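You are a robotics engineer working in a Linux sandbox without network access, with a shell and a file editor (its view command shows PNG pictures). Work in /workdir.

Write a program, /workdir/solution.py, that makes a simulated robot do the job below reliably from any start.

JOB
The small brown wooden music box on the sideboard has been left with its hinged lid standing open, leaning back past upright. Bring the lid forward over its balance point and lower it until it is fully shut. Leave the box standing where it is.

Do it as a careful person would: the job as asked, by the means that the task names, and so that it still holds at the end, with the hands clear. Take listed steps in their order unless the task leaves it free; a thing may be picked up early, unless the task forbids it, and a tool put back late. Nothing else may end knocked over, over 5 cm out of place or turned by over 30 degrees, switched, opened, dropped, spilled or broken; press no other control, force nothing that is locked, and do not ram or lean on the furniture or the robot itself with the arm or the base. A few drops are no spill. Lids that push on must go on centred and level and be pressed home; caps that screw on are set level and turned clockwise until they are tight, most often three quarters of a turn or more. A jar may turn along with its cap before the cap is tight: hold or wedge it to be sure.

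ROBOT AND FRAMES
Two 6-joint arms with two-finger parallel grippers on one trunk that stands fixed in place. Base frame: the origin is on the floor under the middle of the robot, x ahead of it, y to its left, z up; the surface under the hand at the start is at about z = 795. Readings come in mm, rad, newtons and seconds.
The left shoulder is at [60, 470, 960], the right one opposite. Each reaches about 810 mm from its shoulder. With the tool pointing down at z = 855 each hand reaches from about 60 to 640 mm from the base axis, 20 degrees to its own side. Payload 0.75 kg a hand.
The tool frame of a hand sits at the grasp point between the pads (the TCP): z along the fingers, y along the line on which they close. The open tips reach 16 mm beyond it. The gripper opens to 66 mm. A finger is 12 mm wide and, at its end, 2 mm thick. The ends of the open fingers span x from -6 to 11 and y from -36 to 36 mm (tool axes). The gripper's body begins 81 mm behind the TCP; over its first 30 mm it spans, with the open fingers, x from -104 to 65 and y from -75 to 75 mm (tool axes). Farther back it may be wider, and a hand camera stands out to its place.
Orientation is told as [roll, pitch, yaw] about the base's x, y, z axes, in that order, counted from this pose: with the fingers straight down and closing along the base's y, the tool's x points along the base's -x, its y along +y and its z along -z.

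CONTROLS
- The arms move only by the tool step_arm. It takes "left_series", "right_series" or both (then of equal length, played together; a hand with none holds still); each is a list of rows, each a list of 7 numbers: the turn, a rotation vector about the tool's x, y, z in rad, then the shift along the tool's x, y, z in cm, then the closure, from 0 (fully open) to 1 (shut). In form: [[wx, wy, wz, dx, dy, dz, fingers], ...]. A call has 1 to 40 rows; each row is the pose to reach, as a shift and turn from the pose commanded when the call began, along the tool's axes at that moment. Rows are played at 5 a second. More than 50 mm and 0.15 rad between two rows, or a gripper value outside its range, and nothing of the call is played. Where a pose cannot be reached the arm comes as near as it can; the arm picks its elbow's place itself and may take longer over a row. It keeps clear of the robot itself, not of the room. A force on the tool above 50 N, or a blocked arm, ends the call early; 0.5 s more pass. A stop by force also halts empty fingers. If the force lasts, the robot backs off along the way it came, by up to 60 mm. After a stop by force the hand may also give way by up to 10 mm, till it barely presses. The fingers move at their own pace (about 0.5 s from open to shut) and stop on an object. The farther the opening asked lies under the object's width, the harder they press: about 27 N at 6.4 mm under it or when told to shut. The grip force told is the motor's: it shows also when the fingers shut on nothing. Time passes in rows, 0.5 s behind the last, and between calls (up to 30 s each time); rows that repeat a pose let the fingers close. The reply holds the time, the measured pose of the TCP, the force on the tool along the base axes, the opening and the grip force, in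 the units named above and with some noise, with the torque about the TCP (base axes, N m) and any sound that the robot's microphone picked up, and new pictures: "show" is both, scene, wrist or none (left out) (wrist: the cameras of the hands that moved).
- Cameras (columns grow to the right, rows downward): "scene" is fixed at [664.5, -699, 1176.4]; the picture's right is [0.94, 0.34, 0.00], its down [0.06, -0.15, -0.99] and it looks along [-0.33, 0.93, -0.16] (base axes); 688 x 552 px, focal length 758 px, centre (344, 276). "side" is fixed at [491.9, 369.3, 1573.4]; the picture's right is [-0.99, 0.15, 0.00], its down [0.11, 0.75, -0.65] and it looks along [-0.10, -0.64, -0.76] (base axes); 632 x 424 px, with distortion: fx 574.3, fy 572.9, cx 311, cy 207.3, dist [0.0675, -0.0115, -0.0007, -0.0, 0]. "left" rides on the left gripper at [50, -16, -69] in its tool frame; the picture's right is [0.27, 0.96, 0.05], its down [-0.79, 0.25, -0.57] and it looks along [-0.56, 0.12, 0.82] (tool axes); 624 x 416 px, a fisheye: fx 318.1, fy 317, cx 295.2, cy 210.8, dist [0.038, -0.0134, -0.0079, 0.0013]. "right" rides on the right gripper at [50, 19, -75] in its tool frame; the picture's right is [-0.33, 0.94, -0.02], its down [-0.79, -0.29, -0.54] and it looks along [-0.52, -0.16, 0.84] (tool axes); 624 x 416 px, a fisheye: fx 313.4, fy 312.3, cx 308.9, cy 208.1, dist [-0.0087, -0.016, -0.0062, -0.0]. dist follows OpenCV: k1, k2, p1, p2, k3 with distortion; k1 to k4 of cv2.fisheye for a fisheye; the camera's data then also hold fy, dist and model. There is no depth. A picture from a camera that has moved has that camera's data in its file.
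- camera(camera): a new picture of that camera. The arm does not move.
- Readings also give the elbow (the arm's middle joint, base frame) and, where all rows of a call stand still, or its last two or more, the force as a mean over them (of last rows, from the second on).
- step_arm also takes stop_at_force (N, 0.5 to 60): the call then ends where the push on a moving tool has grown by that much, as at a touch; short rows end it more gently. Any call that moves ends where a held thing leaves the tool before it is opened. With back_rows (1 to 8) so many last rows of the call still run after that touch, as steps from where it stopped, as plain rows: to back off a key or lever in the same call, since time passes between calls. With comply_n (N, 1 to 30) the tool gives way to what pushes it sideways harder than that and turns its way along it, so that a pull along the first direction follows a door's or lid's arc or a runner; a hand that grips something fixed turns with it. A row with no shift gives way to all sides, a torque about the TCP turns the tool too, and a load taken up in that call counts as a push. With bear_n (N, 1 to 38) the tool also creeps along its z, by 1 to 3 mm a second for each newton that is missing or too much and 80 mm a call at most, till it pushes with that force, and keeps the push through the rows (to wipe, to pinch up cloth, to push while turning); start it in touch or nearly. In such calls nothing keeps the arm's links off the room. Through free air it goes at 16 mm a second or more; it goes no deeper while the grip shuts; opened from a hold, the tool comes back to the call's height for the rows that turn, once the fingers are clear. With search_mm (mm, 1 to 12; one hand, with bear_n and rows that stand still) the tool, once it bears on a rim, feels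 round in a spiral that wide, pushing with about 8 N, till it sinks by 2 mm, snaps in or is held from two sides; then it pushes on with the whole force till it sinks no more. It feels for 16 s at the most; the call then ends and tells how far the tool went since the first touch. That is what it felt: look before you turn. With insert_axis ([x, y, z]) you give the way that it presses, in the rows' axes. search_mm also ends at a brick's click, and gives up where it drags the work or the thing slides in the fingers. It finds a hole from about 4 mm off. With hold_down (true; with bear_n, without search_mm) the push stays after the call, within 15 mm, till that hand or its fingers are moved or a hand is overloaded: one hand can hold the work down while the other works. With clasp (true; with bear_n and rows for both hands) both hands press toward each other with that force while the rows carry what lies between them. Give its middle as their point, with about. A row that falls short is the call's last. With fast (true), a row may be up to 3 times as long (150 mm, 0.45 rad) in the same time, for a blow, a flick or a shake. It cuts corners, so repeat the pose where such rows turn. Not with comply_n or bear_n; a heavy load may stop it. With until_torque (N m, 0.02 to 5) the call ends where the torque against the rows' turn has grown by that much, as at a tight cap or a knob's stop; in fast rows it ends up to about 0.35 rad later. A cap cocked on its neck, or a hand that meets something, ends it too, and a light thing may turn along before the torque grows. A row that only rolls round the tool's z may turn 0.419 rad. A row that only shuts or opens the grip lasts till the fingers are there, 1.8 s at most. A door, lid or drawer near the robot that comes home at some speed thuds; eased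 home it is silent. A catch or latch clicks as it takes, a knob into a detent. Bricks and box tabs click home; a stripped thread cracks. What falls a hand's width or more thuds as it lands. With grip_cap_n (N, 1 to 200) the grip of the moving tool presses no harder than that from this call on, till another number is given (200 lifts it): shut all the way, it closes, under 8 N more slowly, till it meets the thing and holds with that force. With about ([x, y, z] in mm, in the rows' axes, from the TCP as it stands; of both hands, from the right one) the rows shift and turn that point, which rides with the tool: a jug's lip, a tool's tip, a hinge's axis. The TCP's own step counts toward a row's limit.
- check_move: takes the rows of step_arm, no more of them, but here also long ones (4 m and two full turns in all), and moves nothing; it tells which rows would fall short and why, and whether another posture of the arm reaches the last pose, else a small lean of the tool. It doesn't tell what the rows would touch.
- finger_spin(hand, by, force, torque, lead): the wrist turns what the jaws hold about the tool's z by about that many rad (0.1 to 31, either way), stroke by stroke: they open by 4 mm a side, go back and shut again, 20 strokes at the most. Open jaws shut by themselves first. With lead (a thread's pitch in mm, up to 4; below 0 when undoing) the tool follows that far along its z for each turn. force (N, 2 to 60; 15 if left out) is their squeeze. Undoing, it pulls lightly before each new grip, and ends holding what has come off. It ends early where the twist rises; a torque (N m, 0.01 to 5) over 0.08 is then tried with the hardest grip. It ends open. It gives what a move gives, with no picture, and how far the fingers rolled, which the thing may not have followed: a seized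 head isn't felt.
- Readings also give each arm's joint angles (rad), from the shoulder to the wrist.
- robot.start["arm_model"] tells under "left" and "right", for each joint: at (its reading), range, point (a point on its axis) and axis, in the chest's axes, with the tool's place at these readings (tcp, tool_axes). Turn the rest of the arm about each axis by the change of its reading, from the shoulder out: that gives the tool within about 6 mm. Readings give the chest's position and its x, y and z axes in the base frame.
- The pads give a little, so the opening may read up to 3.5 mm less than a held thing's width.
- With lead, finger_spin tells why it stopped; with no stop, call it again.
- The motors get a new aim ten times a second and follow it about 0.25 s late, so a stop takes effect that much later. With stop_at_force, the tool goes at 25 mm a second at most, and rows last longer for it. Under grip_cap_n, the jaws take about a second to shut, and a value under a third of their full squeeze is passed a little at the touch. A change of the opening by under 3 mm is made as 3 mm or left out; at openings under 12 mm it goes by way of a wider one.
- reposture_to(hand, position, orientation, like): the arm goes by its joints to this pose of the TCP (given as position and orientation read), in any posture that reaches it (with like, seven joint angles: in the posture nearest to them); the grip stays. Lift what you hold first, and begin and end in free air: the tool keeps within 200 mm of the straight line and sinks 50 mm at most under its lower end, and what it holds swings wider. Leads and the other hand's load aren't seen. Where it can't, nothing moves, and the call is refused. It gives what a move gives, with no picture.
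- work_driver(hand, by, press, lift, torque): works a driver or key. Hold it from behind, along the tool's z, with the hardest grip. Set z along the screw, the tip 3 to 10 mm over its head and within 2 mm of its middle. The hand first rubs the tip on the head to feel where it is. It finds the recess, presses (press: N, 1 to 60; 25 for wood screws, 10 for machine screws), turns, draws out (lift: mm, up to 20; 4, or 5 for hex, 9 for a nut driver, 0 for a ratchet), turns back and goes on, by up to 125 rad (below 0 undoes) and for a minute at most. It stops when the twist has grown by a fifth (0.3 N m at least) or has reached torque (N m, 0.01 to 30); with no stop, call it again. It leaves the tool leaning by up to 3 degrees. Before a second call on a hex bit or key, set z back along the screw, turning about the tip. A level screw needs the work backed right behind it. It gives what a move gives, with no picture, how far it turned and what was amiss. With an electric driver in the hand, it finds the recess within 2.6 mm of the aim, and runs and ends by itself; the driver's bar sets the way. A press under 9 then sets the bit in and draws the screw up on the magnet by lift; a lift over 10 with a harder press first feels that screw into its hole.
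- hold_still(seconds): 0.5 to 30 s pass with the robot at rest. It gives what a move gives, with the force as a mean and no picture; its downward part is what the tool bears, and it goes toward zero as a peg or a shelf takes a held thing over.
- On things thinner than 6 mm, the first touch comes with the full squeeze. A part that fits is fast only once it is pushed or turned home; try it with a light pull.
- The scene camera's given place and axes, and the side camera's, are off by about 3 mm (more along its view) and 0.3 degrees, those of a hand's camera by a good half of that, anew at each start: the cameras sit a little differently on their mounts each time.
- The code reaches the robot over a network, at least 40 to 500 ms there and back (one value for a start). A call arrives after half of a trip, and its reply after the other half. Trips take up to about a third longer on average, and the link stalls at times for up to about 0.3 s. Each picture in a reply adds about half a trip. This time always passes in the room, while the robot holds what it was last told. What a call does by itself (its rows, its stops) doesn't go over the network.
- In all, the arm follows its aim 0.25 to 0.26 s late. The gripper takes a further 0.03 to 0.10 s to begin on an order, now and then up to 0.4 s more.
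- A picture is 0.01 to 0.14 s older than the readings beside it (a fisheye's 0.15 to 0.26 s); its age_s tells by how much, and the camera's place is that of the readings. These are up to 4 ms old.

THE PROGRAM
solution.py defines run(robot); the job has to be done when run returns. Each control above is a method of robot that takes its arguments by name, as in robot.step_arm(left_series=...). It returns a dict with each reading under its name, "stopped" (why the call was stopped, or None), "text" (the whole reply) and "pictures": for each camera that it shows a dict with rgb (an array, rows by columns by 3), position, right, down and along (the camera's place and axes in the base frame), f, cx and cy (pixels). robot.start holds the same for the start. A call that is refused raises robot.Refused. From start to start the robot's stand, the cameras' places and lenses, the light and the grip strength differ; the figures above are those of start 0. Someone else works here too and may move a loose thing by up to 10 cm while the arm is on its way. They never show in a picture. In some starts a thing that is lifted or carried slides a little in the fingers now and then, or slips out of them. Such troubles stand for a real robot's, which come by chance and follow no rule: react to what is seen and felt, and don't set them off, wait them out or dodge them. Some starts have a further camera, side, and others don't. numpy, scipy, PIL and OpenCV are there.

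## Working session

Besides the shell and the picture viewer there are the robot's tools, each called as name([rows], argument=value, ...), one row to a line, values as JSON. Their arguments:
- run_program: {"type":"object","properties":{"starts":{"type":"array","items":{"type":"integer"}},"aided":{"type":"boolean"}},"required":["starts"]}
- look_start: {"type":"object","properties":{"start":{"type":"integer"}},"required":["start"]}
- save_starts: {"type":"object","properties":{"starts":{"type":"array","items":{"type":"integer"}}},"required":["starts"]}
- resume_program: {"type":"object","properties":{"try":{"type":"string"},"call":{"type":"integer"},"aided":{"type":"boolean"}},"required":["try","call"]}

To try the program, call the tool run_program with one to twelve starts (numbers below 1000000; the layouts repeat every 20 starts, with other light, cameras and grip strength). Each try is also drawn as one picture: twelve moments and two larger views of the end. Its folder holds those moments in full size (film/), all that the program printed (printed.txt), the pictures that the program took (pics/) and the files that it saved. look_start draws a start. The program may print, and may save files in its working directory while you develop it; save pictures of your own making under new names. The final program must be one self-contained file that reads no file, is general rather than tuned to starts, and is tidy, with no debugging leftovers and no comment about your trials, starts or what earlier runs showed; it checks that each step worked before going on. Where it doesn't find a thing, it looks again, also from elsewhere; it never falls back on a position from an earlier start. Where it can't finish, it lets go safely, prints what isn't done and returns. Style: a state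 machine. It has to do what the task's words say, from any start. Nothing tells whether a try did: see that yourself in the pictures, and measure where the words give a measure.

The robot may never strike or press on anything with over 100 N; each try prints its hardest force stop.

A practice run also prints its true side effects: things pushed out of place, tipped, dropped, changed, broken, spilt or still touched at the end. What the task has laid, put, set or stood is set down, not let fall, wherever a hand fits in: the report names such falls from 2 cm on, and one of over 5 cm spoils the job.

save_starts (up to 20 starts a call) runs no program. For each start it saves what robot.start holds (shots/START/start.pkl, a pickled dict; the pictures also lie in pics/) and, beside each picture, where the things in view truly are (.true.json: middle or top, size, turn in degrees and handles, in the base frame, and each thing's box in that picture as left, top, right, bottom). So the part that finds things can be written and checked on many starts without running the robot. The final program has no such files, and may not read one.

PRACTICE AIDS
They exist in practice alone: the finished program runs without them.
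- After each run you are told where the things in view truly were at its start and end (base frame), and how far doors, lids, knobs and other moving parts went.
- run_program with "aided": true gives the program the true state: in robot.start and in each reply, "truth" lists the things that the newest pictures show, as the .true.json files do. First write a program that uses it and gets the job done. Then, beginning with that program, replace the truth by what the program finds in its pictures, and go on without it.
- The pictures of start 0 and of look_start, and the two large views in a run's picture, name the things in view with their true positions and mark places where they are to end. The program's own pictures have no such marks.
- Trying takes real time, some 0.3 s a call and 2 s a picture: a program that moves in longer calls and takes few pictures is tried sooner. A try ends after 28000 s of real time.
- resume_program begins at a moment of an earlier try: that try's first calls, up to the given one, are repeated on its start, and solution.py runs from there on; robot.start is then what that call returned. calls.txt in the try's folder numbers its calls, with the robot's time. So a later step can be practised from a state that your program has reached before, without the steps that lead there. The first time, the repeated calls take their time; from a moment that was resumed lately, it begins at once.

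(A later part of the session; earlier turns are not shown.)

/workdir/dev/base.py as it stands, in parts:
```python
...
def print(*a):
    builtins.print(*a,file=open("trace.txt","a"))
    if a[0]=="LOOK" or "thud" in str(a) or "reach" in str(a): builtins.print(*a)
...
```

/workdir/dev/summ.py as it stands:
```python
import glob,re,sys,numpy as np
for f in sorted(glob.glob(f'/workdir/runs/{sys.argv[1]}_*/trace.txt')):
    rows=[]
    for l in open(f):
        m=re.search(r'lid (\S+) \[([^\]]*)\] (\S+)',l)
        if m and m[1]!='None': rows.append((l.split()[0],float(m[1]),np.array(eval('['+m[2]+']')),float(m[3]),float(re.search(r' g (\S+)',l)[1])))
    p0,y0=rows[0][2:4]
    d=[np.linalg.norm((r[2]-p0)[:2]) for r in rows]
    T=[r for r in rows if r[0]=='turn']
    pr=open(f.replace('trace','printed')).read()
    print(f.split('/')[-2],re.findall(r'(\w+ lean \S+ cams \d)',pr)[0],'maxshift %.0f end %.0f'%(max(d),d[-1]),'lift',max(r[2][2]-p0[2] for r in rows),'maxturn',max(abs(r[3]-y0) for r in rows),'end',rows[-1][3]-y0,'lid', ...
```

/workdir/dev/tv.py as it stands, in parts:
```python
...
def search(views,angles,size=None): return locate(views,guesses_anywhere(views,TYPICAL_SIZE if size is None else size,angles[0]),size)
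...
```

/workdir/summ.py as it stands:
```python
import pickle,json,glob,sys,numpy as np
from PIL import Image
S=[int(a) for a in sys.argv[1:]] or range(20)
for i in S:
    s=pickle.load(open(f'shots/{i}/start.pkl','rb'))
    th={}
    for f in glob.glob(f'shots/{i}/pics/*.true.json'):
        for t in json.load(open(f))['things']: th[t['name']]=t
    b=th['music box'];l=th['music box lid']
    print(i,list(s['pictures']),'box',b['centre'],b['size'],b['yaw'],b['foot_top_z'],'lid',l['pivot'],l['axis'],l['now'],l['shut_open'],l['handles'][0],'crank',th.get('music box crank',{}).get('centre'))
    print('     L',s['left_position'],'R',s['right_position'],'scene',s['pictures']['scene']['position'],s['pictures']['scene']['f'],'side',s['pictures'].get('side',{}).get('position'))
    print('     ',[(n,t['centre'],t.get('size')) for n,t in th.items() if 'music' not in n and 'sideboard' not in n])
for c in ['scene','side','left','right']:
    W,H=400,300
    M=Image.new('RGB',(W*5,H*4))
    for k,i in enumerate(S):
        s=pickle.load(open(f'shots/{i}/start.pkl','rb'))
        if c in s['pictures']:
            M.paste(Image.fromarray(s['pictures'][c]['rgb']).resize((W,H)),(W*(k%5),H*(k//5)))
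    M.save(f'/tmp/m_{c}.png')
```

run_program(starts=[420,421,422,423,424,425,426,427,428,429,430,313], aided=true)

```text
start 420: the program ran to its end; ended at 124 s after 129 calls; force stops 0; side effects: none; picture: runs/022_start420/film.png
truly, at the start (base frame, mm): music box lid middle [566.0, -66.0, 927.0], turned to 100.0 degrees (shut 0.0, open 100.0); music box crank middle [491.0, -143.0, 824.0], turned to 0.0 degrees (shut 0.0, open 360.0); music box drum middle [525.0, -51.0, 847.0], turned to 0.0 degrees (shut 0.0, open 360.0); music box middle [509.0, -45.0, 835.0], turned -111.0 degrees; framed print middle [620.0, 316.0, 901.0], turned -59.0 degrees; east sideboard drawer middle [466.0, -100.0, 677.0], slid to 0.0 (shut 0.0, open 297.0)
truly, at the end (base frame, mm): music box lid middle [505.0, -43.0, 882.0], turned to -0.0 degrees (shut 0.0, open 100.0); music box crank middle [491.0, -143.0, 824.0], turned to -0.0 degrees (shut 0.0, open 360.0); framed print middle [620.0, 316.0, 901.0], turned -59.0 degrees; music box middle [509.0, -45.0, 835.0], turned -111.0 degrees
truly, parts that move: music box lid turns from 0 (shut) to 100 (open) degrees: 100 at the start, -0 to 100 on the way, -0 at the end; music box crank turns from 0 (shut) to 360 (open) degrees: 0 at the start, 0 to 0 on the way, -0 at the end; music box drum turns from 0 (shut) to 360 (open) degrees: 0 at the start, 0 to 0 on the way, 0 at the end; east sideboard drawer slides from 0 (shut) to 297 (open) mm: 0 at the start, 0 to 0 on the way, 0 at the end
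The box is at [525. -48. 880.], its lid at 101 degrees.
right lean 30.0 cams 4
Done: the lid is shut.

start 421: the program ran to its end; ended at 152 s after 124 calls; force stops 0; side effects: none; picture: runs/022_start421/film.png
truly, at the start (base frame, mm): music box lid middle [539.0, 40.0, 846.0], turned to 100.0 degrees (shut 0.0, open 100.0); framed print middle [523.0, 405.0, 821.0], turned -47.0 degrees; music box drum middle [500.0, 54.0, 772.0], turned to 0.0 degrees (shut 0.0, open 360.0); music box middle [485.0, 60.0, 762.0], turned -110.0 degrees; music box crank middle [469.0, -32.0, 751.0], turned to 0.0 degrees (shut 0.0, open 360.0)
truly, at the end (base frame, mm): music box lid middle [481.0, 61.0, 804.0], turned to -0.0 degrees (shut 0.0, open 100.0); framed print middle [523.0, 405.0, 821.0], turned -47.0 degrees; music box crank middle [469.0, -32.0, 751.0], turned to 0.0 degrees (shut 0.0, open 360.0); music box middle [485.0, 60.0, 762.0], turned -110.0 degrees
truly, parts that move: music box lid turns from 0 (shut) to 100 (open) degrees: 100 at the start, -0 to 100 on the way, -0 at the end; music box drum turns from 0 (shut) to 360 (open) degrees: 0 at the start, -0.2 to 0 on the way, -0.2 at the end; music box crank turns from 0 (shut) to 360 (open) degrees: 0 at the start, 0 to 0 on the way, 0 at the end; east sideboard drawer slides from 0 (shut) to 270 (open) mm: 0 at the start, 0 to 0 on the way, 0 at the end
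The box is at [498.  55. 794.], its lid at 100 degrees.
right lean 35.0 cams 4
ease ['heard: thud']
Done: the lid is shut.

start 422: the program ran to its end; ended at 157 s after 122 calls; force stops 0; side effects: none; picture: runs/022_start422/film.png
truly, at the start (base frame, mm): music box lid middle [485.0, -51.0, 944.0], turned to 100.0 degrees (shut 0.0, open 100.0); music box crank middle [372.0, -67.0, 838.0], turned to -0.0 degrees (shut 0.0, open 360.0); music box drum middle [461.0, -12.0, 862.0], turned to 0.0 degrees (shut 0.0, open 360.0); music box middle [451.0, 3.0, 850.0], turned -148.0 degrees; framed print middle [581.0, 358.0, 917.0], turned -114.0 degrees; juice bottle middle [671.0, 139.0, 941.0], turned 30.0 degrees; east sideboard drawer middle [421.0, -43.0, 692.0], slid to 0.0 (shut 0.0, open 299.0)
truly, at the end (base frame, mm): music box lid middle [449.0, 7.0, 897.0], turned to -0.0 degrees (shut 0.0, open 100.0); music box crank middle [372.0, -67.0, 838.0], turned to -0.0 degrees (shut 0.0, open 360.0); music box middle [451.0, 3.0, 850.0], turned -148.0 degrees; framed print middle [581.0, 358.0, 917.0], turned -114.0 degrees; juice bottle middle [671.0, 139.0, 941.0], turned 30.0 degrees
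truly, parts that move: music box lid turns from 0 (shut) to 100 (open) degrees: 100 at the start, -0 to 100 on the way, -0 at the end; music box crank turns from 0 (shut) to 360 (open) degrees: -0 at the start, -0 to -0 on the way, -0 at the end; music box drum turns from 0 (shut) to 360 (open) degrees: 0 at the start, 0 to 0 on the way, -0 at the end; east sideboard drawer slides from 0 (shut) to 299 (open) mm: 0 at the start, 0 to 0 on the way, 0 at the end
The box is at [461. -10. 893.], its lid at 100 degrees.
right lean 20.0 cams 4
ease ['heard: thud']
Done: the lid is shut.

start 423: the program ran to its end; ended at 145 s after 120 calls; force stops 0; side effects: none; picture: runs/022_start423/film.png
truly, at the start (base frame, mm): music box lid middle [550.0, -66.0, 947.0], turned to 92.9 degrees (shut 0.0, open 100.0); music box crank middle [446.0, -92.0, 842.0], turned to -0.0 degrees (shut 0.0, open 360.0); music box drum middle [529.0, -35.0, 864.0], turned to 0.0 degrees (shut 0.0, open 360.0); music box middle [518.0, -20.0, 853.0], turned -145.0 degrees; framed print middle [645.0, 345.0, 921.0], turned -35.0 degrees; east sideboard drawer middle [487.0, -60.0, 696.0], slid to 0.0 (shut 0.0, open 300.0)
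truly, at the end (base frame, mm): music box lid middle [516.0, -15.0, 899.0], turned to -0.0 degrees (shut 0.0, open 100.0); music box crank middle [446.0, -91.0, 842.0], turned to 0.0 degrees (shut 0.0, open 360.0); music box middle [519.0, -19.0, 853.0], turned -145.0 degrees; framed print middle [645.0, 345.0, 921.0], turned -35.0 degrees
truly, parts that move: music box lid turns from 0 (shut) to 100 (open) degrees: 92.9 at the start, -0 to 92.9 on the way, -0 at the end; music box crank turns from 0 (shut) to 360 (open) degrees: -0 at the start, -0 to -0 on the way, 0 at the end; music box drum turns from 0 (shut) to 360 (open) degrees: 0 at the start, 0 to 0 on the way, 0 at the end; east sideboard drawer slides from 0 (shut) to 300 (open) mm: 0 at the start, 0 to 0 on the way, 0 at the end
The box is at [531. -31. 894.], its lid at 93 degrees.
right lean 30.0 cams 4
Done: the lid is shut.

start 424: the program ran to its end; ended at 117 s after 93 calls; force stops 0; side effects: none; picture: runs/022_start424/film.png
truly, at the start (base frame, mm): music box lid middle [491.0, -43.0, 847.0], turned to 93.0 degrees (shut 0.0, open 100.0); music box drum middle [461.0, -27.0, 773.0], turned to 0.0 degrees (shut 0.0, open 360.0); music box middle [447.0, -19.0, 763.0], turned -118.0 degrees; framed print middle [538.0, 297.0, 822.0], turned -50.0 degrees; music box crank middle [419.0, -105.0, 753.0], turned to -0.0 degrees (shut 0.0, open 360.0); east sideboard drawer middle [413.0, -72.0, 620.0], slid to 0.0 (shut 0.0, open 268.0)
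truly, at the end (base frame, mm): music box lid middle [442.0, -17.0, 805.0], turned to -0.0 degrees (shut 0.0, open 100.0); framed print middle [538.0, 297.0, 822.0], turned -50.0 degrees; music box crank middle [416.0, -105.0, 753.0], turned to -0.0 degrees (shut 0.0, open 360.0); music box middle [446.0, -19.0, 763.0], turned -119.0 degrees; lid middle [614.0, -309.0, 821.0], turned 110.0 degrees
truly, parts that move: music box lid turns from 0 (shut) to 100 (open) degrees: 93 at the start, -0 to 93 on the way, -0 at the end; music box drum turns from 0 (shut) to 360 (open) degrees: 0 at the start, 0 to 0 on the way, 0 at the end; music box crank turns from 0 (shut) to 360 (open) degrees: -0 at the start, -0 to -0 on the way, -0 at the end; east sideboard drawer slides from 0 (shut) to 268 (open) mm: 0 at the start, 0 to 0 on the way, 0 at the end
The box is at [460. -24. 797.], its lid at 92 degrees.
right lean 10.0 cams 3
Done: the lid is shut.

start 425: the program ran to its end; ended at 160 s after 120 calls; force stops 0; side effects: none; picture: runs/022_start425/film.png
truly, at the start (base frame, mm): music box lid middle [510.0, 60.0, 836.0], turned to 100.0 degrees (shut 0.0, open 100.0); framed print middle [510.0, 349.0, 814.0], turned -79.0 degrees; music box drum middle [480.0, 36.0, 765.0], turned to 0.0 degrees (shut 0.0, open 360.0); music box middle [467.0, 26.0, 755.0], turned -52.0 degrees; music box crank middle [534.0, -33.0, 745.0], turned to 0.0 degrees (shut 0.0, open 360.0); preserve jar lid middle [646.0, -262.0, 806.0], turned 78.0 degrees; preserve jar middle [646.0, -262.0, 765.0], turned 78.0 degrees; east sideboard drawer middle [438.0, -28.0, 615.0], slid to 0.0 (shut 0.0, open 266.0)
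truly, at the end (base frame, mm): music box lid middle [464.0, 24.0, 796.0], turned to -0.0 degrees (shut 0.0, open 100.0); framed print middle [510.0, 349.0, 814.0], turned -79.0 degrees; music box drum middle [480.0, 36.0, 765.0], turned to 0.0 degrees (shut 0.0, open 360.0); music box middle [467.0, 26.0, 755.0], turned -52.0 degrees; music box crank middle [534.0, -33.0, 745.0], turned to -0.0 degrees (shut 0.0, open 360.0); preserve jar lid middle [646.0, -262.0, 806.0], turned 78.0 degrees
truly, parts that move: music box lid turns from 0 (shut) to 100 (open) degrees: 100 at the start, -0 to 100 on the way, -0 at the end; music box drum turns from 0 (shut) to 360 (open) degrees: 0 at the start, 0 to 0 on the way, 0 at the end; music box crank turns from 0 (shut) to 360 (open) degrees: 0 at the start, 0 to 0 on the way, -0 at the end; east sideboard drawer slides from 0 (shut) to 266 (open) mm: 0 at the start, 0 to 0 on the way, 0 at the end
The box is at [477.  32. 789.], its lid at 100 degrees.
left lean 10.0 cams 4
Done: the lid is shut.

start 426: the program ran to its end; ended at 129 s after 91 calls; force stops 0; side effects: none; picture: runs/022_start426/film.png
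truly, at the start (base frame, mm): music box lid middle [543.0, -40.0, 908.0], turned to 100.0 degrees (shut 0.0, open 100.0); music box crank middle [444.0, -86.0, 807.0], turned to 0.0 degrees (shut 0.0, open 360.0); music box drum middle [510.0, -11.0, 829.0], turned to 0.0 degrees (shut 0.0, open 360.0); music box middle [497.0, 1.0, 819.0], turned -131.0 degrees; preserve jar lid middle [655.0, -158.0, 896.0], turned 48.0 degrees; preserve jar lid middle [674.0, 162.0, 896.0], turned 142.0 degrees; framed print middle [571.0, 357.0, 884.0], turned -137.0 degrees; preserve jar middle [655.0, -158.0, 841.0], turned 48.0 degrees; preserve jar middle [674.0, 162.0, 841.0], turned 142.0 degrees; east sideboard drawer middle [454.0, -41.0, 668.0], slid to 0.0 (shut 0.0, open 288.0)
truly, at the end (base frame, mm): music box lid middle [494.0, 4.0, 862.0], turned to -0.0 degrees (shut 0.0, open 100.0); music box crank middle [444.0, -86.0, 807.0], turned to -0.0 degrees (shut 0.0, open 360.0); preserve jar lid middle [655.0, -158.0, 896.0], turned 48.0 degrees; framed print middle [571.0, 357.0, 884.0], turned -137.0 degrees; music box middle [497.0, 1.0, 819.0], turned -131.0 degrees; preserve jar lid middle [674.0, 162.0, 896.0], turned 142.0 degrees; preserve jar middle [655.0, -158.0, 841.0], turned 48.0 degrees
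truly, parts that move: music box lid turns from 0 (shut) to 100 (open) degrees: 100 at the start, -0 to 100 on the way, -0 at the end; music box crank turns from 0 (shut) to 360 (open) degrees: 0 at the start, 0 to 0 on the way, -0 at the end; music box drum turns from 0 (shut) to 360 (open) degrees: 0 at the start, 0 to 0 on the way, -0 at the end; east sideboard drawer slides from 0 (shut) to 288 (open) mm: 0 at the start, 0 to 0 on the way, 0 at the end
The box is at [511.  -4. 855.], its lid at 98 degrees.
right lean 25.0 cams 3
Done: the lid is shut.

start 427: the program ran to its end; ended at 136 s after 127 calls; force stops 0; side effects: none; picture: runs/022_start427/film.png
truly, at the start (base frame, mm): music box lid middle [498.0, -52.0, 831.0], turned to 100.0 degrees (shut 0.0, open 100.0); music box crank middle [433.0, -126.0, 739.0], turned to 0.0 degrees (shut 0.0, open 360.0); music box drum middle [460.0, -40.0, 759.0], turned to 0.0 degrees (shut 0.0, open 360.0); music box middle [445.0, -35.0, 749.0], turned -107.0 degrees; framed print middle [527.0, 290.0, 810.0], turned -38.0 degrees; east sideboard drawer middle [401.0, -74.0, 609.0], slid to 0.0 (shut 0.0, open 268.0)
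truly, at the end (base frame, mm): music box lid middle [441.0, -34.0, 789.0], turned to -0.0 degrees (shut 0.0, open 100.0); framed print middle [527.0, 290.0, 810.0], turned -38.0 degrees; music box crank middle [433.0, -126.0, 739.0], turned to -0.0 degrees (shut 0.0, open 360.0); music box middle [445.0, -35.0, 749.0], turned -107.0 degrees
truly, parts that move: music box lid turns from 0 (shut) to 100 (open) degrees: 100 at the start, -0 to 100 on the way, -0 at the end; music box crank turns from 0 (shut) to 360 (open) degrees: 0 at the start, 0 to 0 on the way, -0 at the end; music box drum turns from 0 (shut) to 360 (open) degrees: 0 at the start, 0 to 0 on the way, -0 at the end; east sideboard drawer slides from 0 (shut) to 268 (open) mm: 0 at the start, 0 to 0 on the way, 0 at the end
The box is at [457. -40. 786.], its lid at 100 degrees.
right lean 10.0 cams 4
Done: the lid is shut.

start 428: the program ran to its end; ended at 139 s after 124 calls; force stops 0; side effects: none; picture: runs/022_start428/film.png
truly, at the start (base frame, mm): music box lid middle [540.0, 91.0, 905.0], turned to 100.0 degrees (shut 0.0, open 100.0); framed print middle [550.0, 439.0, 877.0], turned -123.0 degrees; music box drum middle [511.0, 59.0, 825.0], turned to 0.0 degrees (shut 0.0, open 360.0); preserve jar lid middle [678.0, 158.0, 889.0], turned 92.0 degrees; music box middle [499.0, 47.0, 814.0], turned -43.0 degrees; preserve jar middle [678.0, 158.0, 833.0], turned 92.0 degrees; music box crank middle [582.0, -7.0, 802.0], turned to 0.0 degrees (shut 0.0, open 360.0); preserve jar lid middle [665.0, -153.0, 889.0], turned 2.0 degrees
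truly, at the end (base frame, mm): music box lid middle [496.0, 44.0, 860.0], turned to -0.0 degrees (shut 0.0, open 100.0); music box drum middle [511.0, 59.0, 825.0], turned to 0.0 degrees (shut 0.0, open 360.0); preserve jar lid middle [665.0, -153.0, 889.0], turned 2.0 degrees; framed print middle [550.0, 439.0, 877.0], turned -123.0 degrees; music box middle [499.0, 47.0, 814.0], turned -43.0 degrees; preserve jar lid middle [678.0, 158.0, 889.0], turned 92.0 degrees; music box crank middle [582.0, -7.0, 802.0], turned to 0.0 degrees (shut 0.0, open 360.0); preserve jar middle [665.0, -153.0, 833.0], turned 2.0 degrees
truly, parts that move: music box lid turns from 0 (shut) to 100 (open) degrees: 100 at the start, -0 to 100 on the way, -0 at the end; music box drum turns from 0 (shut) to 360 (open) degrees: 0 at the start, 0 to 0 on the way, 0 at the end; music box crank turns from 0 (shut) to 360 (open) degrees: 0 at the start, 0 to 0 on the way, 0 at the end; east sideboard drawer slides from 0 (shut) to 291 (open) mm: 0 at the start, 0 to 0 on the way, 0 at the end
The box is at [511.  55. 857.], its lid at 100 degrees.
left lean 15.0 cams 4
Done: the lid is shut.

start 429: the program ran to its end; ended at 120 s after 93 calls; force stops 0; side effects: none; picture: runs/022_start429/film.png
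truly, at the start (base frame, mm): music box lid middle [524.0, -58.0, 920.0], turned to 92.9 degrees (shut 0.0, open 100.0); music box crank middle [450.0, -131.0, 818.0], turned to -0.0 degrees (shut 0.0, open 360.0); music box drum middle [491.0, -43.0, 840.0], turned to 0.0 degrees (shut 0.0, open 360.0); music box middle [475.0, -35.0, 829.0], turned -115.0 degrees; framed print middle [557.0, 325.0, 894.0], turned -47.0 degrees; juice bottle middle [665.0, 88.0, 918.0], turned 151.0 degrees; washing-up liquid middle [650.0, -244.0, 907.0], turned -39.0 degrees; east sideboard drawer middle [432.0, -80.0, 674.0], slid to 0.0 (shut 0.0, open 292.0)
truly, at the end (base frame, mm): music box lid middle [471.0, -34.0, 874.0], turned to -0.0 degrees (shut 0.0, open 100.0); music box crank middle [450.0, -131.0, 818.0], turned to -0.0 degrees (shut 0.0, open 360.0); music box drum middle [491.0, -43.0, 840.0], turned to -0.3 degrees (shut 0.0, open 360.0); framed print middle [557.0, 325.0, 894.0], turned -47.0 degrees; music box middle [475.0, -35.0, 829.0], turned -115.0 degrees; washing-up liquid middle [650.0, -244.0, 907.0], turned -39.0 degrees; juice bottle middle [665.0, 88.0, 918.0], turned 151.0 degrees
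truly, parts that move: music box lid turns from 0 (shut) to 100 (open) degrees: 92.9 at the start, -0 to 92.9 on the way, -0 at the end; music box crank turns from 0 (shut) to 360 (open) degrees: -0 at the start, -0 to -0 on the way, -0 at the end; music box drum turns from 0 (shut) to 360 (open) degrees: 0 at the start, -0.3 to 0 on the way, -0.3 at the end; east sideboard drawer slides from 0 (shut) to 292 (open) mm: 0 at the start, 0 to 0 on the way, 0 at the end
The box is at [493. -39. 862.], its lid at 92 degrees.
right lean 20.0 cams 3
Done: the lid is shut.

start 430: the program ran to its end; ended at 162 s after 98 calls; force stops 0; side effects: none; picture: runs/022_start430/film.png
truly, at the start (base frame, mm): music box lid middle [502.0, 6.0, 911.0], turned to 100.0 degrees (shut 0.0, open 100.0); music box crank middle [443.0, -86.0, 808.0], turned to 0.0 degrees (shut 0.0, open 360.0); music box drum middle [458.0, 12.0, 831.0], turned to 0.0 degrees (shut 0.0, open 360.0); music box middle [441.0, 15.0, 820.0], turned -98.0 degrees; framed print middle [562.0, 357.0, 883.0], turned -63.0 degrees; east sideboard drawer middle [414.0, -42.0, 665.0], slid to 0.0 (shut 0.0, open 290.0); preserve jar lid middle [654.0, 219.0, 874.0], turned 163.0 degrees
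truly, at the end (base frame, mm): music box lid middle [436.0, 16.0, 866.0], turned to -0.0 degrees (shut 0.0, open 100.0); music box crank middle [443.0, -86.0, 808.0], turned to -0.0 degrees (shut 0.0, open 360.0); framed print middle [562.0, 357.0, 883.0], turned -63.0 degrees; music box drum middle [458.0, 12.0, 831.0], turned to 0.0 degrees (shut 0.0, open 360.0); music box middle [441.0, 15.0, 820.0], turned -98.0 degrees; preserve jar lid middle [654.0, 219.0, 874.0], turned 163.0 degrees
truly, parts that move: music box lid turns from 0 (shut) to 100 (open) degrees: 100 at the start, -0 to 100 on the way, -0 at the end; music box crank turns from 0 (shut) to 360 (open) degrees: 0 at the start, 0 to 0 on the way, -0 at the end; music box drum turns from 0 (shut) to 360 (open) degrees: 0 at the start, 0 to 0 on the way, 0 at the end; east sideboard drawer slides from 0 (shut) to 290 (open) mm: 0 at the start, 0 to 0 on the way, 0 at the end
The box is at [457.  14. 856.], its lid at 98 degrees.
right lean 30.0 cams 3
Done: the lid is shut.

start 313: the program ran to its end; ended at 176 s after 165 calls; force stops 0; side effects: none; picture: runs/022_start313/film.png
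truly, at the start (base frame, mm): music box lid middle [527.0, -33.0, 928.0], turned to 100.0 degrees (shut 0.0, open 100.0); music box drum middle [482.0, -30.0, 845.0], turned to -0.0 degrees (shut 0.0, open 360.0); music box middle [463.0, -29.0, 834.0], turned -94.0 degrees; music box crank middle [475.0, -133.0, 821.0], turned to -0.0 degrees (shut 0.0, open 360.0); framed print middle [546.0, 357.0, 899.0], turned -100.0 degrees
truly, at the end (base frame, mm): music box lid middle [467.0, -33.0, 880.0], turned to -0.0 degrees (shut 0.0, open 100.0); music box crank middle [481.0, -138.0, 821.0], turned to -0.0 degrees (shut 0.0, open 360.0); framed print middle [546.0, 357.0, 899.0], turned -100.0 degrees; music box middle [472.0, -33.0, 834.0], turned -95.0 degrees
truly, parts that move: music box lid turns from 0 (shut) to 100 (open) degrees: 100 at the start, -0 to 100 on the way, -0 at the end; music box drum turns from 0 (shut) to 360 (open) degrees: -0 at the start, -0 to -0 on the way, -0 at the end; music box crank turns from 0 (shut) to 360 (open) degrees: -0 at the start, -0 to -0 on the way, -0 at the end; east sideboard drawer slides from 0 (shut) to 297 (open) mm: 0 at the start, 0 to 0 on the way, 0 at the end
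The box is at [474. -30. 872.], its lid at 100 degrees.
right lean 35.0 cams 4
The box slides along, so the lid is taken between the fingers.
ease ['heard: thud']
Done: the lid is shut.
```

```bash
cd /workdir && cp dev/final.py solution.py && python dev/summ.py 022; python - <<'E'
import glob,re,numpy as np
for f in sorted(glob.glob('runs/022_*/trace.txt')):
    st='';R=[];lid=None
    for l in open(f):
        m=re.search(r'lid (\S+) ',l)
        if not l.startswith('TRACK'):
            st=l.split()[0]
            if m and m[1]!='None': lid=float(m[1])
            continue
        a=re.findall(r'\[([^\]]*)\]',l); d=np.array(a[0].split(),float); t=np.array(a[1].split(),float); ag=eval(l[l.index('{'):])
        R.append((st,np.hypot(*d[:2]),abs(t[0]),t[1]-lid,max(ag.values()),t[1]))
    print(f.split('/')[1],'tip shift %.1f'%max(r[1] for r in R if r[0] in('tip','hook')),'all %.1f'%max(r[1] for r in R),'turn %.1f'%max(r[2] for r in R),'angerr %.1f %.1f'%(min(r[3] for r in R),max(r[3] for r in R)),'minagree',min(r[4] for r in R),'final',R[-1][5])
E
awk 'length>120' solution.py; python -m pyflakes solution.py 2>&1 | head
```

```text
022_start313 right lean 35.0 cams 4 maxshift 10 end 10 lift 0.0 maxturn 4.0 end -1.0 lid -0.0 turn (90.3, 42.5, 10.7) thud []
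022_start420 right lean 30.0 cams 4 maxshift 0 end 0 lift 0.0 maxturn 0.0 end 0.0 lid -0.0 turn None  []
022_start421 right lean 35.0 cams 4 maxshift 0 end 0 lift 0.0 maxturn 0.0 end 0.0 lid -0.0 turn None thud []
022_start422 right lean 20.0 cams 4 maxshift 0 end 0 lift 0.0 maxturn 0.0 end 0.0 lid -0.0 turn None thud []
022_start423 right lean 30.0 cams 4 maxshift 1 end 1 lift 0.0 maxturn 0.0 end 0.0 lid -0.0 turn None  []
022_start424 right lean 10.0 cams 3 maxshift 1 end 1 lift 0.0 maxturn 1.0 end -1.0 lid -0.0 turn None  []
022_start425 left lean 10.0 cams 4 maxshift 0 end 0 lift 0.0 maxturn 0.0 end 0.0 lid -0.0 turn None  []
022_start426 right lean 25.0 cams 3 maxshift 0 end 0 lift 0.0 maxturn 0.0 end 0.0 lid -0.0 turn None  []
022_start427 right lean 10.0 cams 4 maxshift 0 end 0 lift 0.0 maxturn 0.0 end 0.0 lid -0.0 turn None  []
022_start428 left lean 15.0 cams 4 maxshift 0 end 0 lift 0.0 maxturn 0.0 end 0.0 lid -0.0 turn None  []
022_start429 right lean 20.0 cams 3 maxshift 0 end 0 lift 0.0 maxturn 0.0 end 0.0 lid -0.0 turn None  []
022_start430 right lean 30.0 cams 3 maxshift 0 end 0 lift 0.0 maxturn 0.0 end 0.0 lid -0.0 turn None  []
022_start313 tip shift 7.5 all 11.9 turn 3.5 angerr -0.5 2.1 minagree 0.74 final 0.8
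022_start420 tip shift 0.6 all 0.7 turn 0.4 angerr -0.2 0.7 minagree 0.83 final 0.5
022_start421 tip shift 0.6 all 0.6 turn 0.6 angerr -0.6 0.3 minagree 0.86 final 0.2
022_start422 tip shift 0.4 all 0.4 turn 0.3 angerr -0.6 0.7 minagree 0.79 final 0.7
022_start423 tip shift 0.8 all 1.1 turn 0.3 angerr -0.8 0.4 minagree 0.71 final 0.4
022_start424 tip shift 2.3 all 2.3 turn 1.5 angerr -1.8 0.4 minagree 0.75 final 0.4
022_start425 tip shift 1.5 all 1.5 turn 0.5 angerr -1.6 1.4 minagree 0.74 final 1.4
022_start426 tip shift 1.0 all 1.3 turn 0.4 angerr -1.2 0.2 minagree 0.74 final -0.1
022_start427 tip shift 1.3 all 1.3 turn 0.3 angerr -0.2 0.7 minagree 0.86 final 0.2
022_start428 tip shift 0.8 all 0.8 turn 0.4 angerr -0.8 0.4 minagree 0.82 final 0.4
022_start429 tip shift 1.7 all 1.7 turn 0.4 angerr -1.1 0.2 minagree 0.73 final -0.0
022_start430 tip shift 1.5 all 1.8 turn 0.9 angerr -1.3 0.8 minagree 0.87 final 0.7
python3.13: No module named pyflakes
```

run_program(starts=[313,500,501,502,503,504,505,506,507,508,509])

```text
start 313: the program ran to its end; ended at 178 s after 165 calls; force stops 0; side effects: none; picture: runs/023_start313/film.png
truly, at the start (base frame, mm): music box lid middle [527.0, -33.0, 928.0], turned to 100.0 degrees (shut 0.0, open 100.0); music box drum middle [482.0, -30.0, 845.0], turned to -0.0 degrees (shut 0.0, open 360.0); music box middle [463.0, -29.0, 834.0], turned -94.0 degrees; music box crank middle [475.0, -133.0, 821.0], turned to -0.0 degrees (shut 0.0, open 360.0); framed print middle [546.0, 357.0, 899.0], turned -100.0 degrees
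truly, at the end (base frame, mm): music box lid middle [467.0, -33.0, 880.0], turned to -0.0 degrees (shut 0.0, open 100.0); music box crank middle [480.0, -138.0, 821.0], turned to -0.0 degrees (shut 0.0, open 360.0); framed print middle [546.0, 357.0, 899.0], turned -100.0 degrees; music box middle [471.0, -33.0, 834.0], turned -95.0 degrees
truly, parts that move: music box lid turns from 0 (shut) to 100 (open) degrees: 100 at the start, -0 to 100 on the way, -0 at the end; music box drum turns from 0 (shut) to 360 (open) degrees: -0 at the start, -0 to -0 on the way, -0 at the end; music box crank turns from 0 (shut) to 360 (open) degrees: -0 at the start, -0 to -0 on the way, -0 at the end; east sideboard drawer slides from 0 (shut) to 297 (open) mm: 0 at the start, 0 to 0 on the way, 0 at the end
The box is at [474. -30. 872.], its lid at 100 degrees.
The box slides along, so the lid is taken between the fingers.
Done: the lid is shut.

start 500: the program ran to its end; ended at 155 s after 125 calls; force stops 0; side effects: none; picture: runs/023_start500/film.png
truly, at the start (base frame, mm): music box lid middle [566.0, -66.0, 927.0], turned to 100.0 degrees (shut 0.0, open 100.0); music box crank middle [491.0, -143.0, 824.0], turned to -0.0 degrees (shut 0.0, open 360.0); music box drum middle [525.0, -51.0, 847.0], turned to -0.0 degrees (shut 0.0, open 360.0); music box middle [509.0, -45.0, 835.0], turned -111.0 degrees; east sideboard drawer middle [466.0, -100.0, 677.0], slid to 0.0 (shut 0.0, open 297.0); framed print middle [620.0, 316.0, 901.0], turned -59.0 degrees
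truly, at the end (base frame, mm): music box lid middle [504.0, -43.0, 882.0], turned to -0.0 degrees (shut 0.0, open 100.0); music box crank middle [488.0, -143.0, 824.0], turned to -0.0 degrees (shut 0.0, open 360.0); framed print middle [620.0, 316.0, 901.0], turned -59.0 degrees; music box middle [508.0, -45.0, 835.0], turned -111.0 degrees
truly, parts that move: music box lid turns from 0 (shut) to 100 (open) degrees: 100 at the start, -0 to 100 on the way, -0 at the end; music box crank turns from 0 (shut) to 360 (open) degrees: -0 at the start, -0 to -0 on the way, -0 at the end; music box drum turns from 0 (shut) to 360 (open) degrees: -0 at the start, -0 to 0.2 on the way, 0.2 at the end; east sideboard drawer slides from 0 (shut) to 297 (open) mm: 0 at the start, 0 to 0 on the way, 0 at the end
The box is at [529. -55. 877.], its lid at 99 degrees.
Done: the lid is shut.

start 501: the program ran to its end; ended at 117 s after 123 calls; force stops 0; side effects: none; picture: runs/023_start501/film.png
truly, at the start (base frame, mm): music box lid middle [539.0, 40.0, 846.0], turned to 100.0 degrees (shut 0.0, open 100.0); music box crank middle [469.0, -32.0, 751.0], turned to 0.0 degrees (shut 0.0, open 360.0); music box drum middle [500.0, 54.0, 772.0], turned to 0.0 degrees (shut 0.0, open 360.0); framed print middle [523.0, 405.0, 821.0], turned -47.0 degrees; music box middle [485.0, 60.0, 762.0], turned -110.0 degrees; east sideboard drawer middle [449.0, 4.0, 618.0], slid to 0.0 (shut 0.0, open 270.0)
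truly, at the end (base frame, mm): music box lid middle [481.0, 61.0, 804.0], turned to -0.0 degrees (shut 0.0, open 100.0); framed print middle [523.0, 405.0, 821.0], turned -47.0 degrees; music box crank middle [469.0, -32.0, 751.0], turned to -0.0 degrees (shut 0.0, open 360.0); music box middle [485.0, 60.0, 762.0], turned -110.0 degrees
truly, parts that move: music box lid turns from 0 (shut) to 100 (open) degrees: 100 at the start, -0 to 100 on the way, -0 at the end; music box crank turns from 0 (shut) to 360 (open) degrees: 0 at the start, 0 to 0 on the way, -0 at the end; music box drum turns from 0 (shut) to 360 (open) degrees: 0 at the start, 0 to 0 on the way, -0 at the end; east sideboard drawer slides from 0 (shut) to 270 (open) mm: 0 at the start, 0 to 0 on the way, 0 at the end
The box is at [501.  56. 795.], its lid at 100 degrees.
Done: the lid is shut.

start 502: the program ran to its end; ended at 147 s after 122 calls; force stops 0; side effects: none; picture: runs/023_start502/film.png
truly, at the start (base frame, mm): music box lid middle [485.0, -51.0, 944.0], turned to 100.0 degrees (shut 0.0, open 100.0); music box crank middle [372.0, -67.0, 838.0], turned to -0.0 degrees (shut 0.0, open 360.0); music box drum middle [461.0, -12.0, 862.0], turned to 0.0 degrees (shut 0.0, open 360.0); music box middle [451.0, 3.0, 850.0], turned -148.0 degrees; framed print middle [581.0, 358.0, 917.0], turned -114.0 degrees; east sideboard drawer middle [421.0, -43.0, 692.0], slid to 0.0 (shut 0.0, open 299.0); juice bottle middle [671.0, 139.0, 941.0], turned 30.0 degrees
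truly, at the end (base frame, mm): music box lid middle [449.0, 7.0, 897.0], turned to -0.0 degrees (shut 0.0, open 100.0); music box crank middle [372.0, -67.0, 838.0], turned to 0.0 degrees (shut 0.0, open 360.0); music box middle [451.0, 3.0, 850.0], turned -148.0 degrees; framed print middle [581.0, 358.0, 917.0], turned -114.0 degrees; juice bottle middle [671.0, 139.0, 941.0], turned 30.0 degrees
truly, parts that move: music box lid turns from 0 (shut) to 100 (open) degrees: 100 at the start, -0 to 100 on the way, -0 at the end; music box crank turns from 0 (shut) to 360 (open) degrees: -0 at the start, -0 to -0 on the way, 0 at the end; music box drum turns from 0 (shut) to 360 (open) degrees: 0 at the start, 0 to 0 on the way, 0 at the end; east sideboard drawer slides from 0 (shut) to 299 (open) mm: 0 at the start, 0 to 0 on the way, 0 at the end
The box is at [457. -10. 894.], its lid at 101 degrees.
Done: the lid is shut.

start 503: the program ran to its end; ended at 160 s after 116 calls; force stops 0; side effects: none; picture: runs/023_start503/film.png
truly, at the start (base frame, mm): music box lid middle [550.0, -66.0, 947.0], turned to 92.9 degrees (shut 0.0, open 100.0); music box crank middle [446.0, -92.0, 842.0], turned to -0.0 degrees (shut 0.0, open 360.0); music box drum middle [529.0, -35.0, 864.0], turned to 0.0 degrees (shut 0.0, open 360.0); music box middle [518.0, -20.0, 853.0], turned -145.0 degrees; framed print middle [645.0, 345.0, 921.0], turned -35.0 degrees
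truly, at the end (base frame, mm): music box lid middle [516.0, -16.0, 899.0], turned to -0.0 degrees (shut 0.0, open 100.0); music box crank middle [446.0, -93.0, 842.0], turned to 0.0 degrees (shut 0.0, open 360.0); music box middle [518.0, -20.0, 853.0], turned -145.0 degrees; framed print middle [645.0, 345.0, 921.0], turned -35.0 degrees
truly, parts that move: music box lid turns from 0 (shut) to 100 (open) degrees: 92.9 at the start, -0 to 92.9 on the way, -0 at the end; music box crank turns from 0 (shut) to 360 (open) degrees: -0 at the start, -0 to -0 on the way, 0 at the end; music box drum turns from 0 (shut) to 360 (open) degrees: 0 at the start, 0 to 0.3 on the way, 0.2 at the end; east sideboard drawer slides from 0 (shut) to 300 (open) mm: 0 at the start, 0 to 0 on the way, 0 at the end
The box is at [526. -30. 891.], its lid at 93 degrees.
Done: the lid is shut.

start 504: the program ran to its end; ended at 111 s after 117 calls; force stops 0; side effects: none; picture: runs/023_start504/film.png
truly, at the start (base frame, mm): music box lid middle [491.0, -43.0, 847.0], turned to 93.0 degrees (shut 0.0, open 100.0); music box crank middle [419.0, -105.0, 753.0], turned to -0.0 degrees (shut 0.0, open 360.0); music box drum middle [461.0, -27.0, 773.0], turned to 0.0 degrees (shut 0.0, open 360.0); lid middle [614.0, -309.0, 821.0], turned 110.0 degrees; music box middle [447.0, -19.0, 763.0], turned -118.0 degrees; framed print middle [538.0, 297.0, 822.0], turned -50.0 degrees; blueberry jam jar middle [614.0, -309.0, 775.0], turned 110.0 degrees
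truly, at the end (base frame, mm): music box lid middle [444.0, -17.0, 805.0], turned to -0.0 degrees (shut 0.0, open 100.0); framed print middle [538.0, 297.0, 822.0], turned -50.0 degrees; music box crank middle [419.0, -105.0, 753.0], turned to -0.0 degrees (shut 0.0, open 360.0); music box middle [447.0, -19.0, 763.0], turned -118.0 degrees; lid middle [614.0, -309.0, 821.0], turned 110.0 degrees
truly, parts that move: music box lid turns from 0 (shut) to 100 (open) degrees: 93 at the start, -0 to 93 on the way, -0 at the end; music box crank turns from 0 (shut) to 360 (open) degrees: -0 at the start, -0 to -0 on the way, -0 at the end; music box drum turns from 0 (shut) to 360 (open) degrees: 0 at the start, 0 to 0.2 on the way, 0.1 at the end; east sideboard drawer slides from 0 (shut) to 268 (open) mm: 0 at the start, 0 to 0 on the way, 0 at the end
The box is at [465. -24. 794.], its lid at 92 degrees.
Done: the lid is shut.

start 505: the program ran to its end; ended at 104 s after 118 calls; force stops 0; side effects: none; picture: runs/023_start505/film.png
truly, at the start (base frame, mm): music box lid middle [510.0, 60.0, 836.0], turned to 100.0 degrees (shut 0.0, open 100.0); framed print middle [510.0, 349.0, 814.0], turned -79.0 degrees; music box drum middle [480.0, 36.0, 765.0], turned to 0.0 degrees (shut 0.0, open 360.0); music box middle [467.0, 26.0, 755.0], turned -52.0 degrees; music box crank middle [534.0, -33.0, 745.0], turned to 0.0 degrees (shut 0.0, open 360.0); preserve jar lid middle [646.0, -262.0, 806.0], turned 78.0 degrees; preserve jar middle [646.0, -262.0, 765.0], turned 78.0 degrees; east sideboard drawer middle [438.0, -28.0, 615.0], slid to 0.0 (shut 0.0, open 266.0)
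truly, at the end (base frame, mm): music box lid middle [464.0, 24.0, 796.0], turned to -0.0 degrees (shut 0.0, open 100.0); framed print middle [510.0, 349.0, 814.0], turned -79.0 degrees; music box drum middle [480.0, 36.0, 765.0], turned to 0.7 degrees (shut 0.0, open 360.0); music box middle [467.0, 26.0, 755.0], turned -52.0 degrees; music box crank middle [534.0, -33.0, 745.0], turned to 0.0 degrees (shut 0.0, open 360.0); preserve jar lid middle [646.0, -262.0, 806.0], turned 78.0 degrees
truly, parts that move: music box lid turns from 0 (shut) to 100 (open) degrees: 100 at the start, -0 to 100 on the way, -0 at the end; music box drum turns from 0 (shut) to 360 (open) degrees: 0 at the start, 0 to 0.8 on the way, 0.7 at the end; music box crank turns from 0 (shut) to 360 (open) degrees: 0 at the start, 0 to 0 on the way, 0 at the end; east sideboard drawer slides from 0 (shut) to 266 (open) mm: 0 at the start, 0 to 0 on the way, 0 at the end
The box is at [480.  34. 787.], its lid at 98 degrees.
Done: the lid is shut.

start 506: the program ran to its end; ended at 149 s after 117 calls; force stops 0; side effects: none; picture: runs/023_start506/film.png
truly, at the start (base frame, mm): music box lid middle [543.0, -40.0, 908.0], turned to 100.0 degrees (shut 0.0, open 100.0); music box crank middle [444.0, -86.0, 807.0], turned to 0.0 degrees (shut 0.0, open 360.0); music box drum middle [510.0, -11.0, 829.0], turned to 0.0 degrees (shut 0.0, open 360.0); preserve jar lid middle [655.0, -158.0, 896.0], turned 48.0 degrees; music box middle [497.0, 1.0, 819.0], turned -131.0 degrees; framed print middle [571.0, 357.0, 884.0], turned -137.0 degrees; preserve jar middle [655.0, -158.0, 841.0], turned 48.0 degrees; preserve jar lid middle [674.0, 162.0, 896.0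], turned 142.0 degrees; preserve jar middle [674.0, 162.0, 841.0], turned 142.0 degrees; east sideboard drawer middle [454.0, -41.0, 668.0], slid to 0.0 (shut 0.0, open 288.0)
truly, at the end (base frame, mm): music box lid middle [494.0, 4.0, 862.0], turned to -0.0 degrees (shut 0.0, open 100.0); music box crank middle [444.0, -86.0, 807.0], turned to -0.0 degrees (shut 0.0, open 360.0); preserve jar lid middle [655.0, -158.0, 896.0], turned 48.0 degrees; framed print middle [571.0, 357.0, 884.0], turned -137.0 degrees; music box middle [497.0, 1.0, 819.0], turned -131.0 degrees; preserve jar lid middle [674.0, 162.0, 896.0], turned 142.0 degrees; preserve jar middle [655.0, -158.0, 841.0], turned 48.0 degrees; preserve jar middle [674.0, 162.0, 841.0], turned 142.0 degrees
truly, parts that move: music box lid turns from 0 (shut) to 100 (open) degrees: 100 at the start, -0 to 100 on the way, -0 at the end; music box crank turns from 0 (shut) to 360 (open) degrees: 0 at the start, 0 to 0 on the way, -0 at the end; music box drum turns from 0 (shut) to 360 (open) degrees: 0 at the start, 0 to 0 on the way, -0 at the end; east sideboard drawer slides from 0 (shut) to 288 (open) mm: 0 at the start, 0 to 0 on the way, 0 at the end
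The box is at [507.  -9. 855.], its lid at 100 degrees.
Done: the lid is shut.

start 507: the program ran to its end; ended at 134 s after 129 calls; force stops 0; side effects: none; picture: runs/023_start507/film.png
truly, at the start (base frame, mm): music box lid middle [498.0, -52.0, 831.0], turned to 100.0 degrees (shut 0.0, open 100.0); framed print middle [527.0, 290.0, 810.0], turned -38.0 degrees; music box crank middle [433.0, -126.0, 739.0], turned to 0.0 degrees (shut 0.0, open 360.0); music box drum middle [460.0, -40.0, 759.0], turned to 0.0 degrees (shut 0.0, open 360.0); music box middle [445.0, -35.0, 749.0], turned -107.0 degrees
truly, at the end (base frame, mm): music box lid middle [441.0, -34.0, 789.0], turned to -0.0 degrees (shut 0.0, open 100.0); framed print middle [527.0, 290.0, 810.0], turned -38.0 degrees; music box crank middle [433.0, -126.0, 739.0], turned to -0.0 degrees (shut 0.0, open 360.0); music box middle [445.0, -35.0, 749.0], turned -107.0 degrees
truly, parts that move: music box lid turns from 0 (shut) to 100 (open) degrees: 100 at the start, -0 to 100 on the way, -0 at the end; music box crank turns from 0 (shut) to 360 (open) degrees: 0 at the start, 0 to 0 on the way, -0 at the end; music box drum turns from 0 (shut) to 360 (open) degrees: 0 at the start, 0 to 0 on the way, 0 at the end
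The box is at [462. -41. 789.], its lid at 99 degrees.
Done: the lid is shut.

start 508: the program ran to its end; ended at 149 s after 117 calls; force stops 0; side effects: none; picture: runs/023_start508/film.png
truly, at the start (base frame, mm): music box lid middle [540.0, 91.0, 905.0], turned to 100.0 degrees (shut 0.0, open 100.0); music box drum middle [511.0, 59.0, 825.0], turned to 0.0 degrees (shut 0.0, open 360.0); music box middle [499.0, 47.0, 814.0], turned -43.0 degrees; music box crank middle [582.0, -8.0, 802.0], turned to 0.0 degrees (shut 0.0, open 360.0); framed print middle [550.0, 439.0, 877.0], turned -123.0 degrees; preserve jar lid middle [665.0, -153.0, 889.0], turned 2.0 degrees
truly, at the end (base frame, mm): music box lid middle [496.0, 43.0, 860.0], turned to -0.0 degrees (shut 0.0, open 100.0); music box drum middle [511.0, 59.0, 825.0], turned to 0.0 degrees (shut 0.0, open 360.0); preserve jar lid middle [665.0, -153.0, 889.0], turned 2.0 degrees; framed print middle [550.0, 439.0, 877.0], turned -123.0 degrees; music box middle [499.0, 47.0, 814.0], turned -43.0 degrees; preserve jar lid middle [678.0, 158.0, 889.0], turned 92.0 degrees; music box crank middle [582.0, -8.0, 802.0], turned to 0.0 degrees (shut 0.0, open 360.0); preserve jar middle [665.0, -153.0, 833.0], turned 2.0 degrees; preserve jar middle [678.0, 158.0, 833.0], turned 92.0 degrees
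truly, parts that move: music box lid turns from 0 (shut) to 100 (open) degrees: 100 at the start, -0 to 100 on the way, -0 at the end; music box drum turns from 0 (shut) to 360 (open) degrees: 0 at the start, 0 to 0 on the way, 0 at the end; music box crank turns from 0 (shut) to 360 (open) degrees: 0 at the start, 0 to 0 on the way, 0 at the end; east sideboard drawer slides from 0 (shut) to 291 (open) mm: 0 at the start, 0 to 0 on the way, 0 at the end
The box is at [510.  53. 848.], its lid at 100 degrees.
Done: the lid is shut.

start 509: the program ran to its end; ended at 130 s after 118 calls; force stops 0; side effects: none; picture: runs/023_start509/film.png
truly, at the start (base frame, mm): music box lid middle [524.0, -58.0, 920.0], turned to 92.9 degrees (shut 0.0, open 100.0); music box crank middle [450.0, -131.0, 818.0], turned to -0.0 degrees (shut 0.0, open 360.0); music box drum middle [491.0, -43.0, 840.0], turned to 0.0 degrees (shut 0.0, open 360.0); music box middle [475.0, -35.0, 829.0], turned -115.0 degrees; framed print middle [557.0, 325.0, 894.0], turned -47.0 degrees; washing-up liquid middle [650.0, -244.0, 907.0], turned -39.0 degrees; east sideboard drawer middle [432.0, -80.0, 674.0], slid to 0.0 (shut 0.0, open 292.0); juice bottle middle [665.0, 88.0, 918.0], turned 151.0 degrees
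truly, at the end (base frame, mm): music box lid middle [471.0, -34.0, 874.0], turned to -0.0 degrees (shut 0.0, open 100.0); music box crank middle [450.0, -131.0, 818.0], turned to -0.0 degrees (shut 0.0, open 360.0); framed print middle [557.0, 325.0, 894.0], turned -47.0 degrees; music box middle [475.0, -35.0, 829.0], turned -115.0 degrees; washing-up liquid middle [650.0, -244.0, 907.0], turned -39.0 degrees; juice bottle middle [665.0, 88.0, 918.0], turned 151.0 degrees
truly, parts that move: music box lid turns from 0 (shut) to 100 (open) degrees: 92.9 at the start, -0 to 92.9 on the way, -0 at the end; music box crank turns from 0 (shut) to 360 (open) degrees: -0 at the start, -0 to -0 on the way, -0 at the end; music box drum turns from 0 (shut) to 360 (open) degrees: 0 at the start, 0 to 0 on the way, -0 at the end; east sideboard drawer slides from 0 (shut) to 292 (open) mm: 0 at the start, 0 to 0 on the way, 0 at the end
The box is at [486. -42. 865.], its lid at 93 degrees.
Done: the lid is shut.
```

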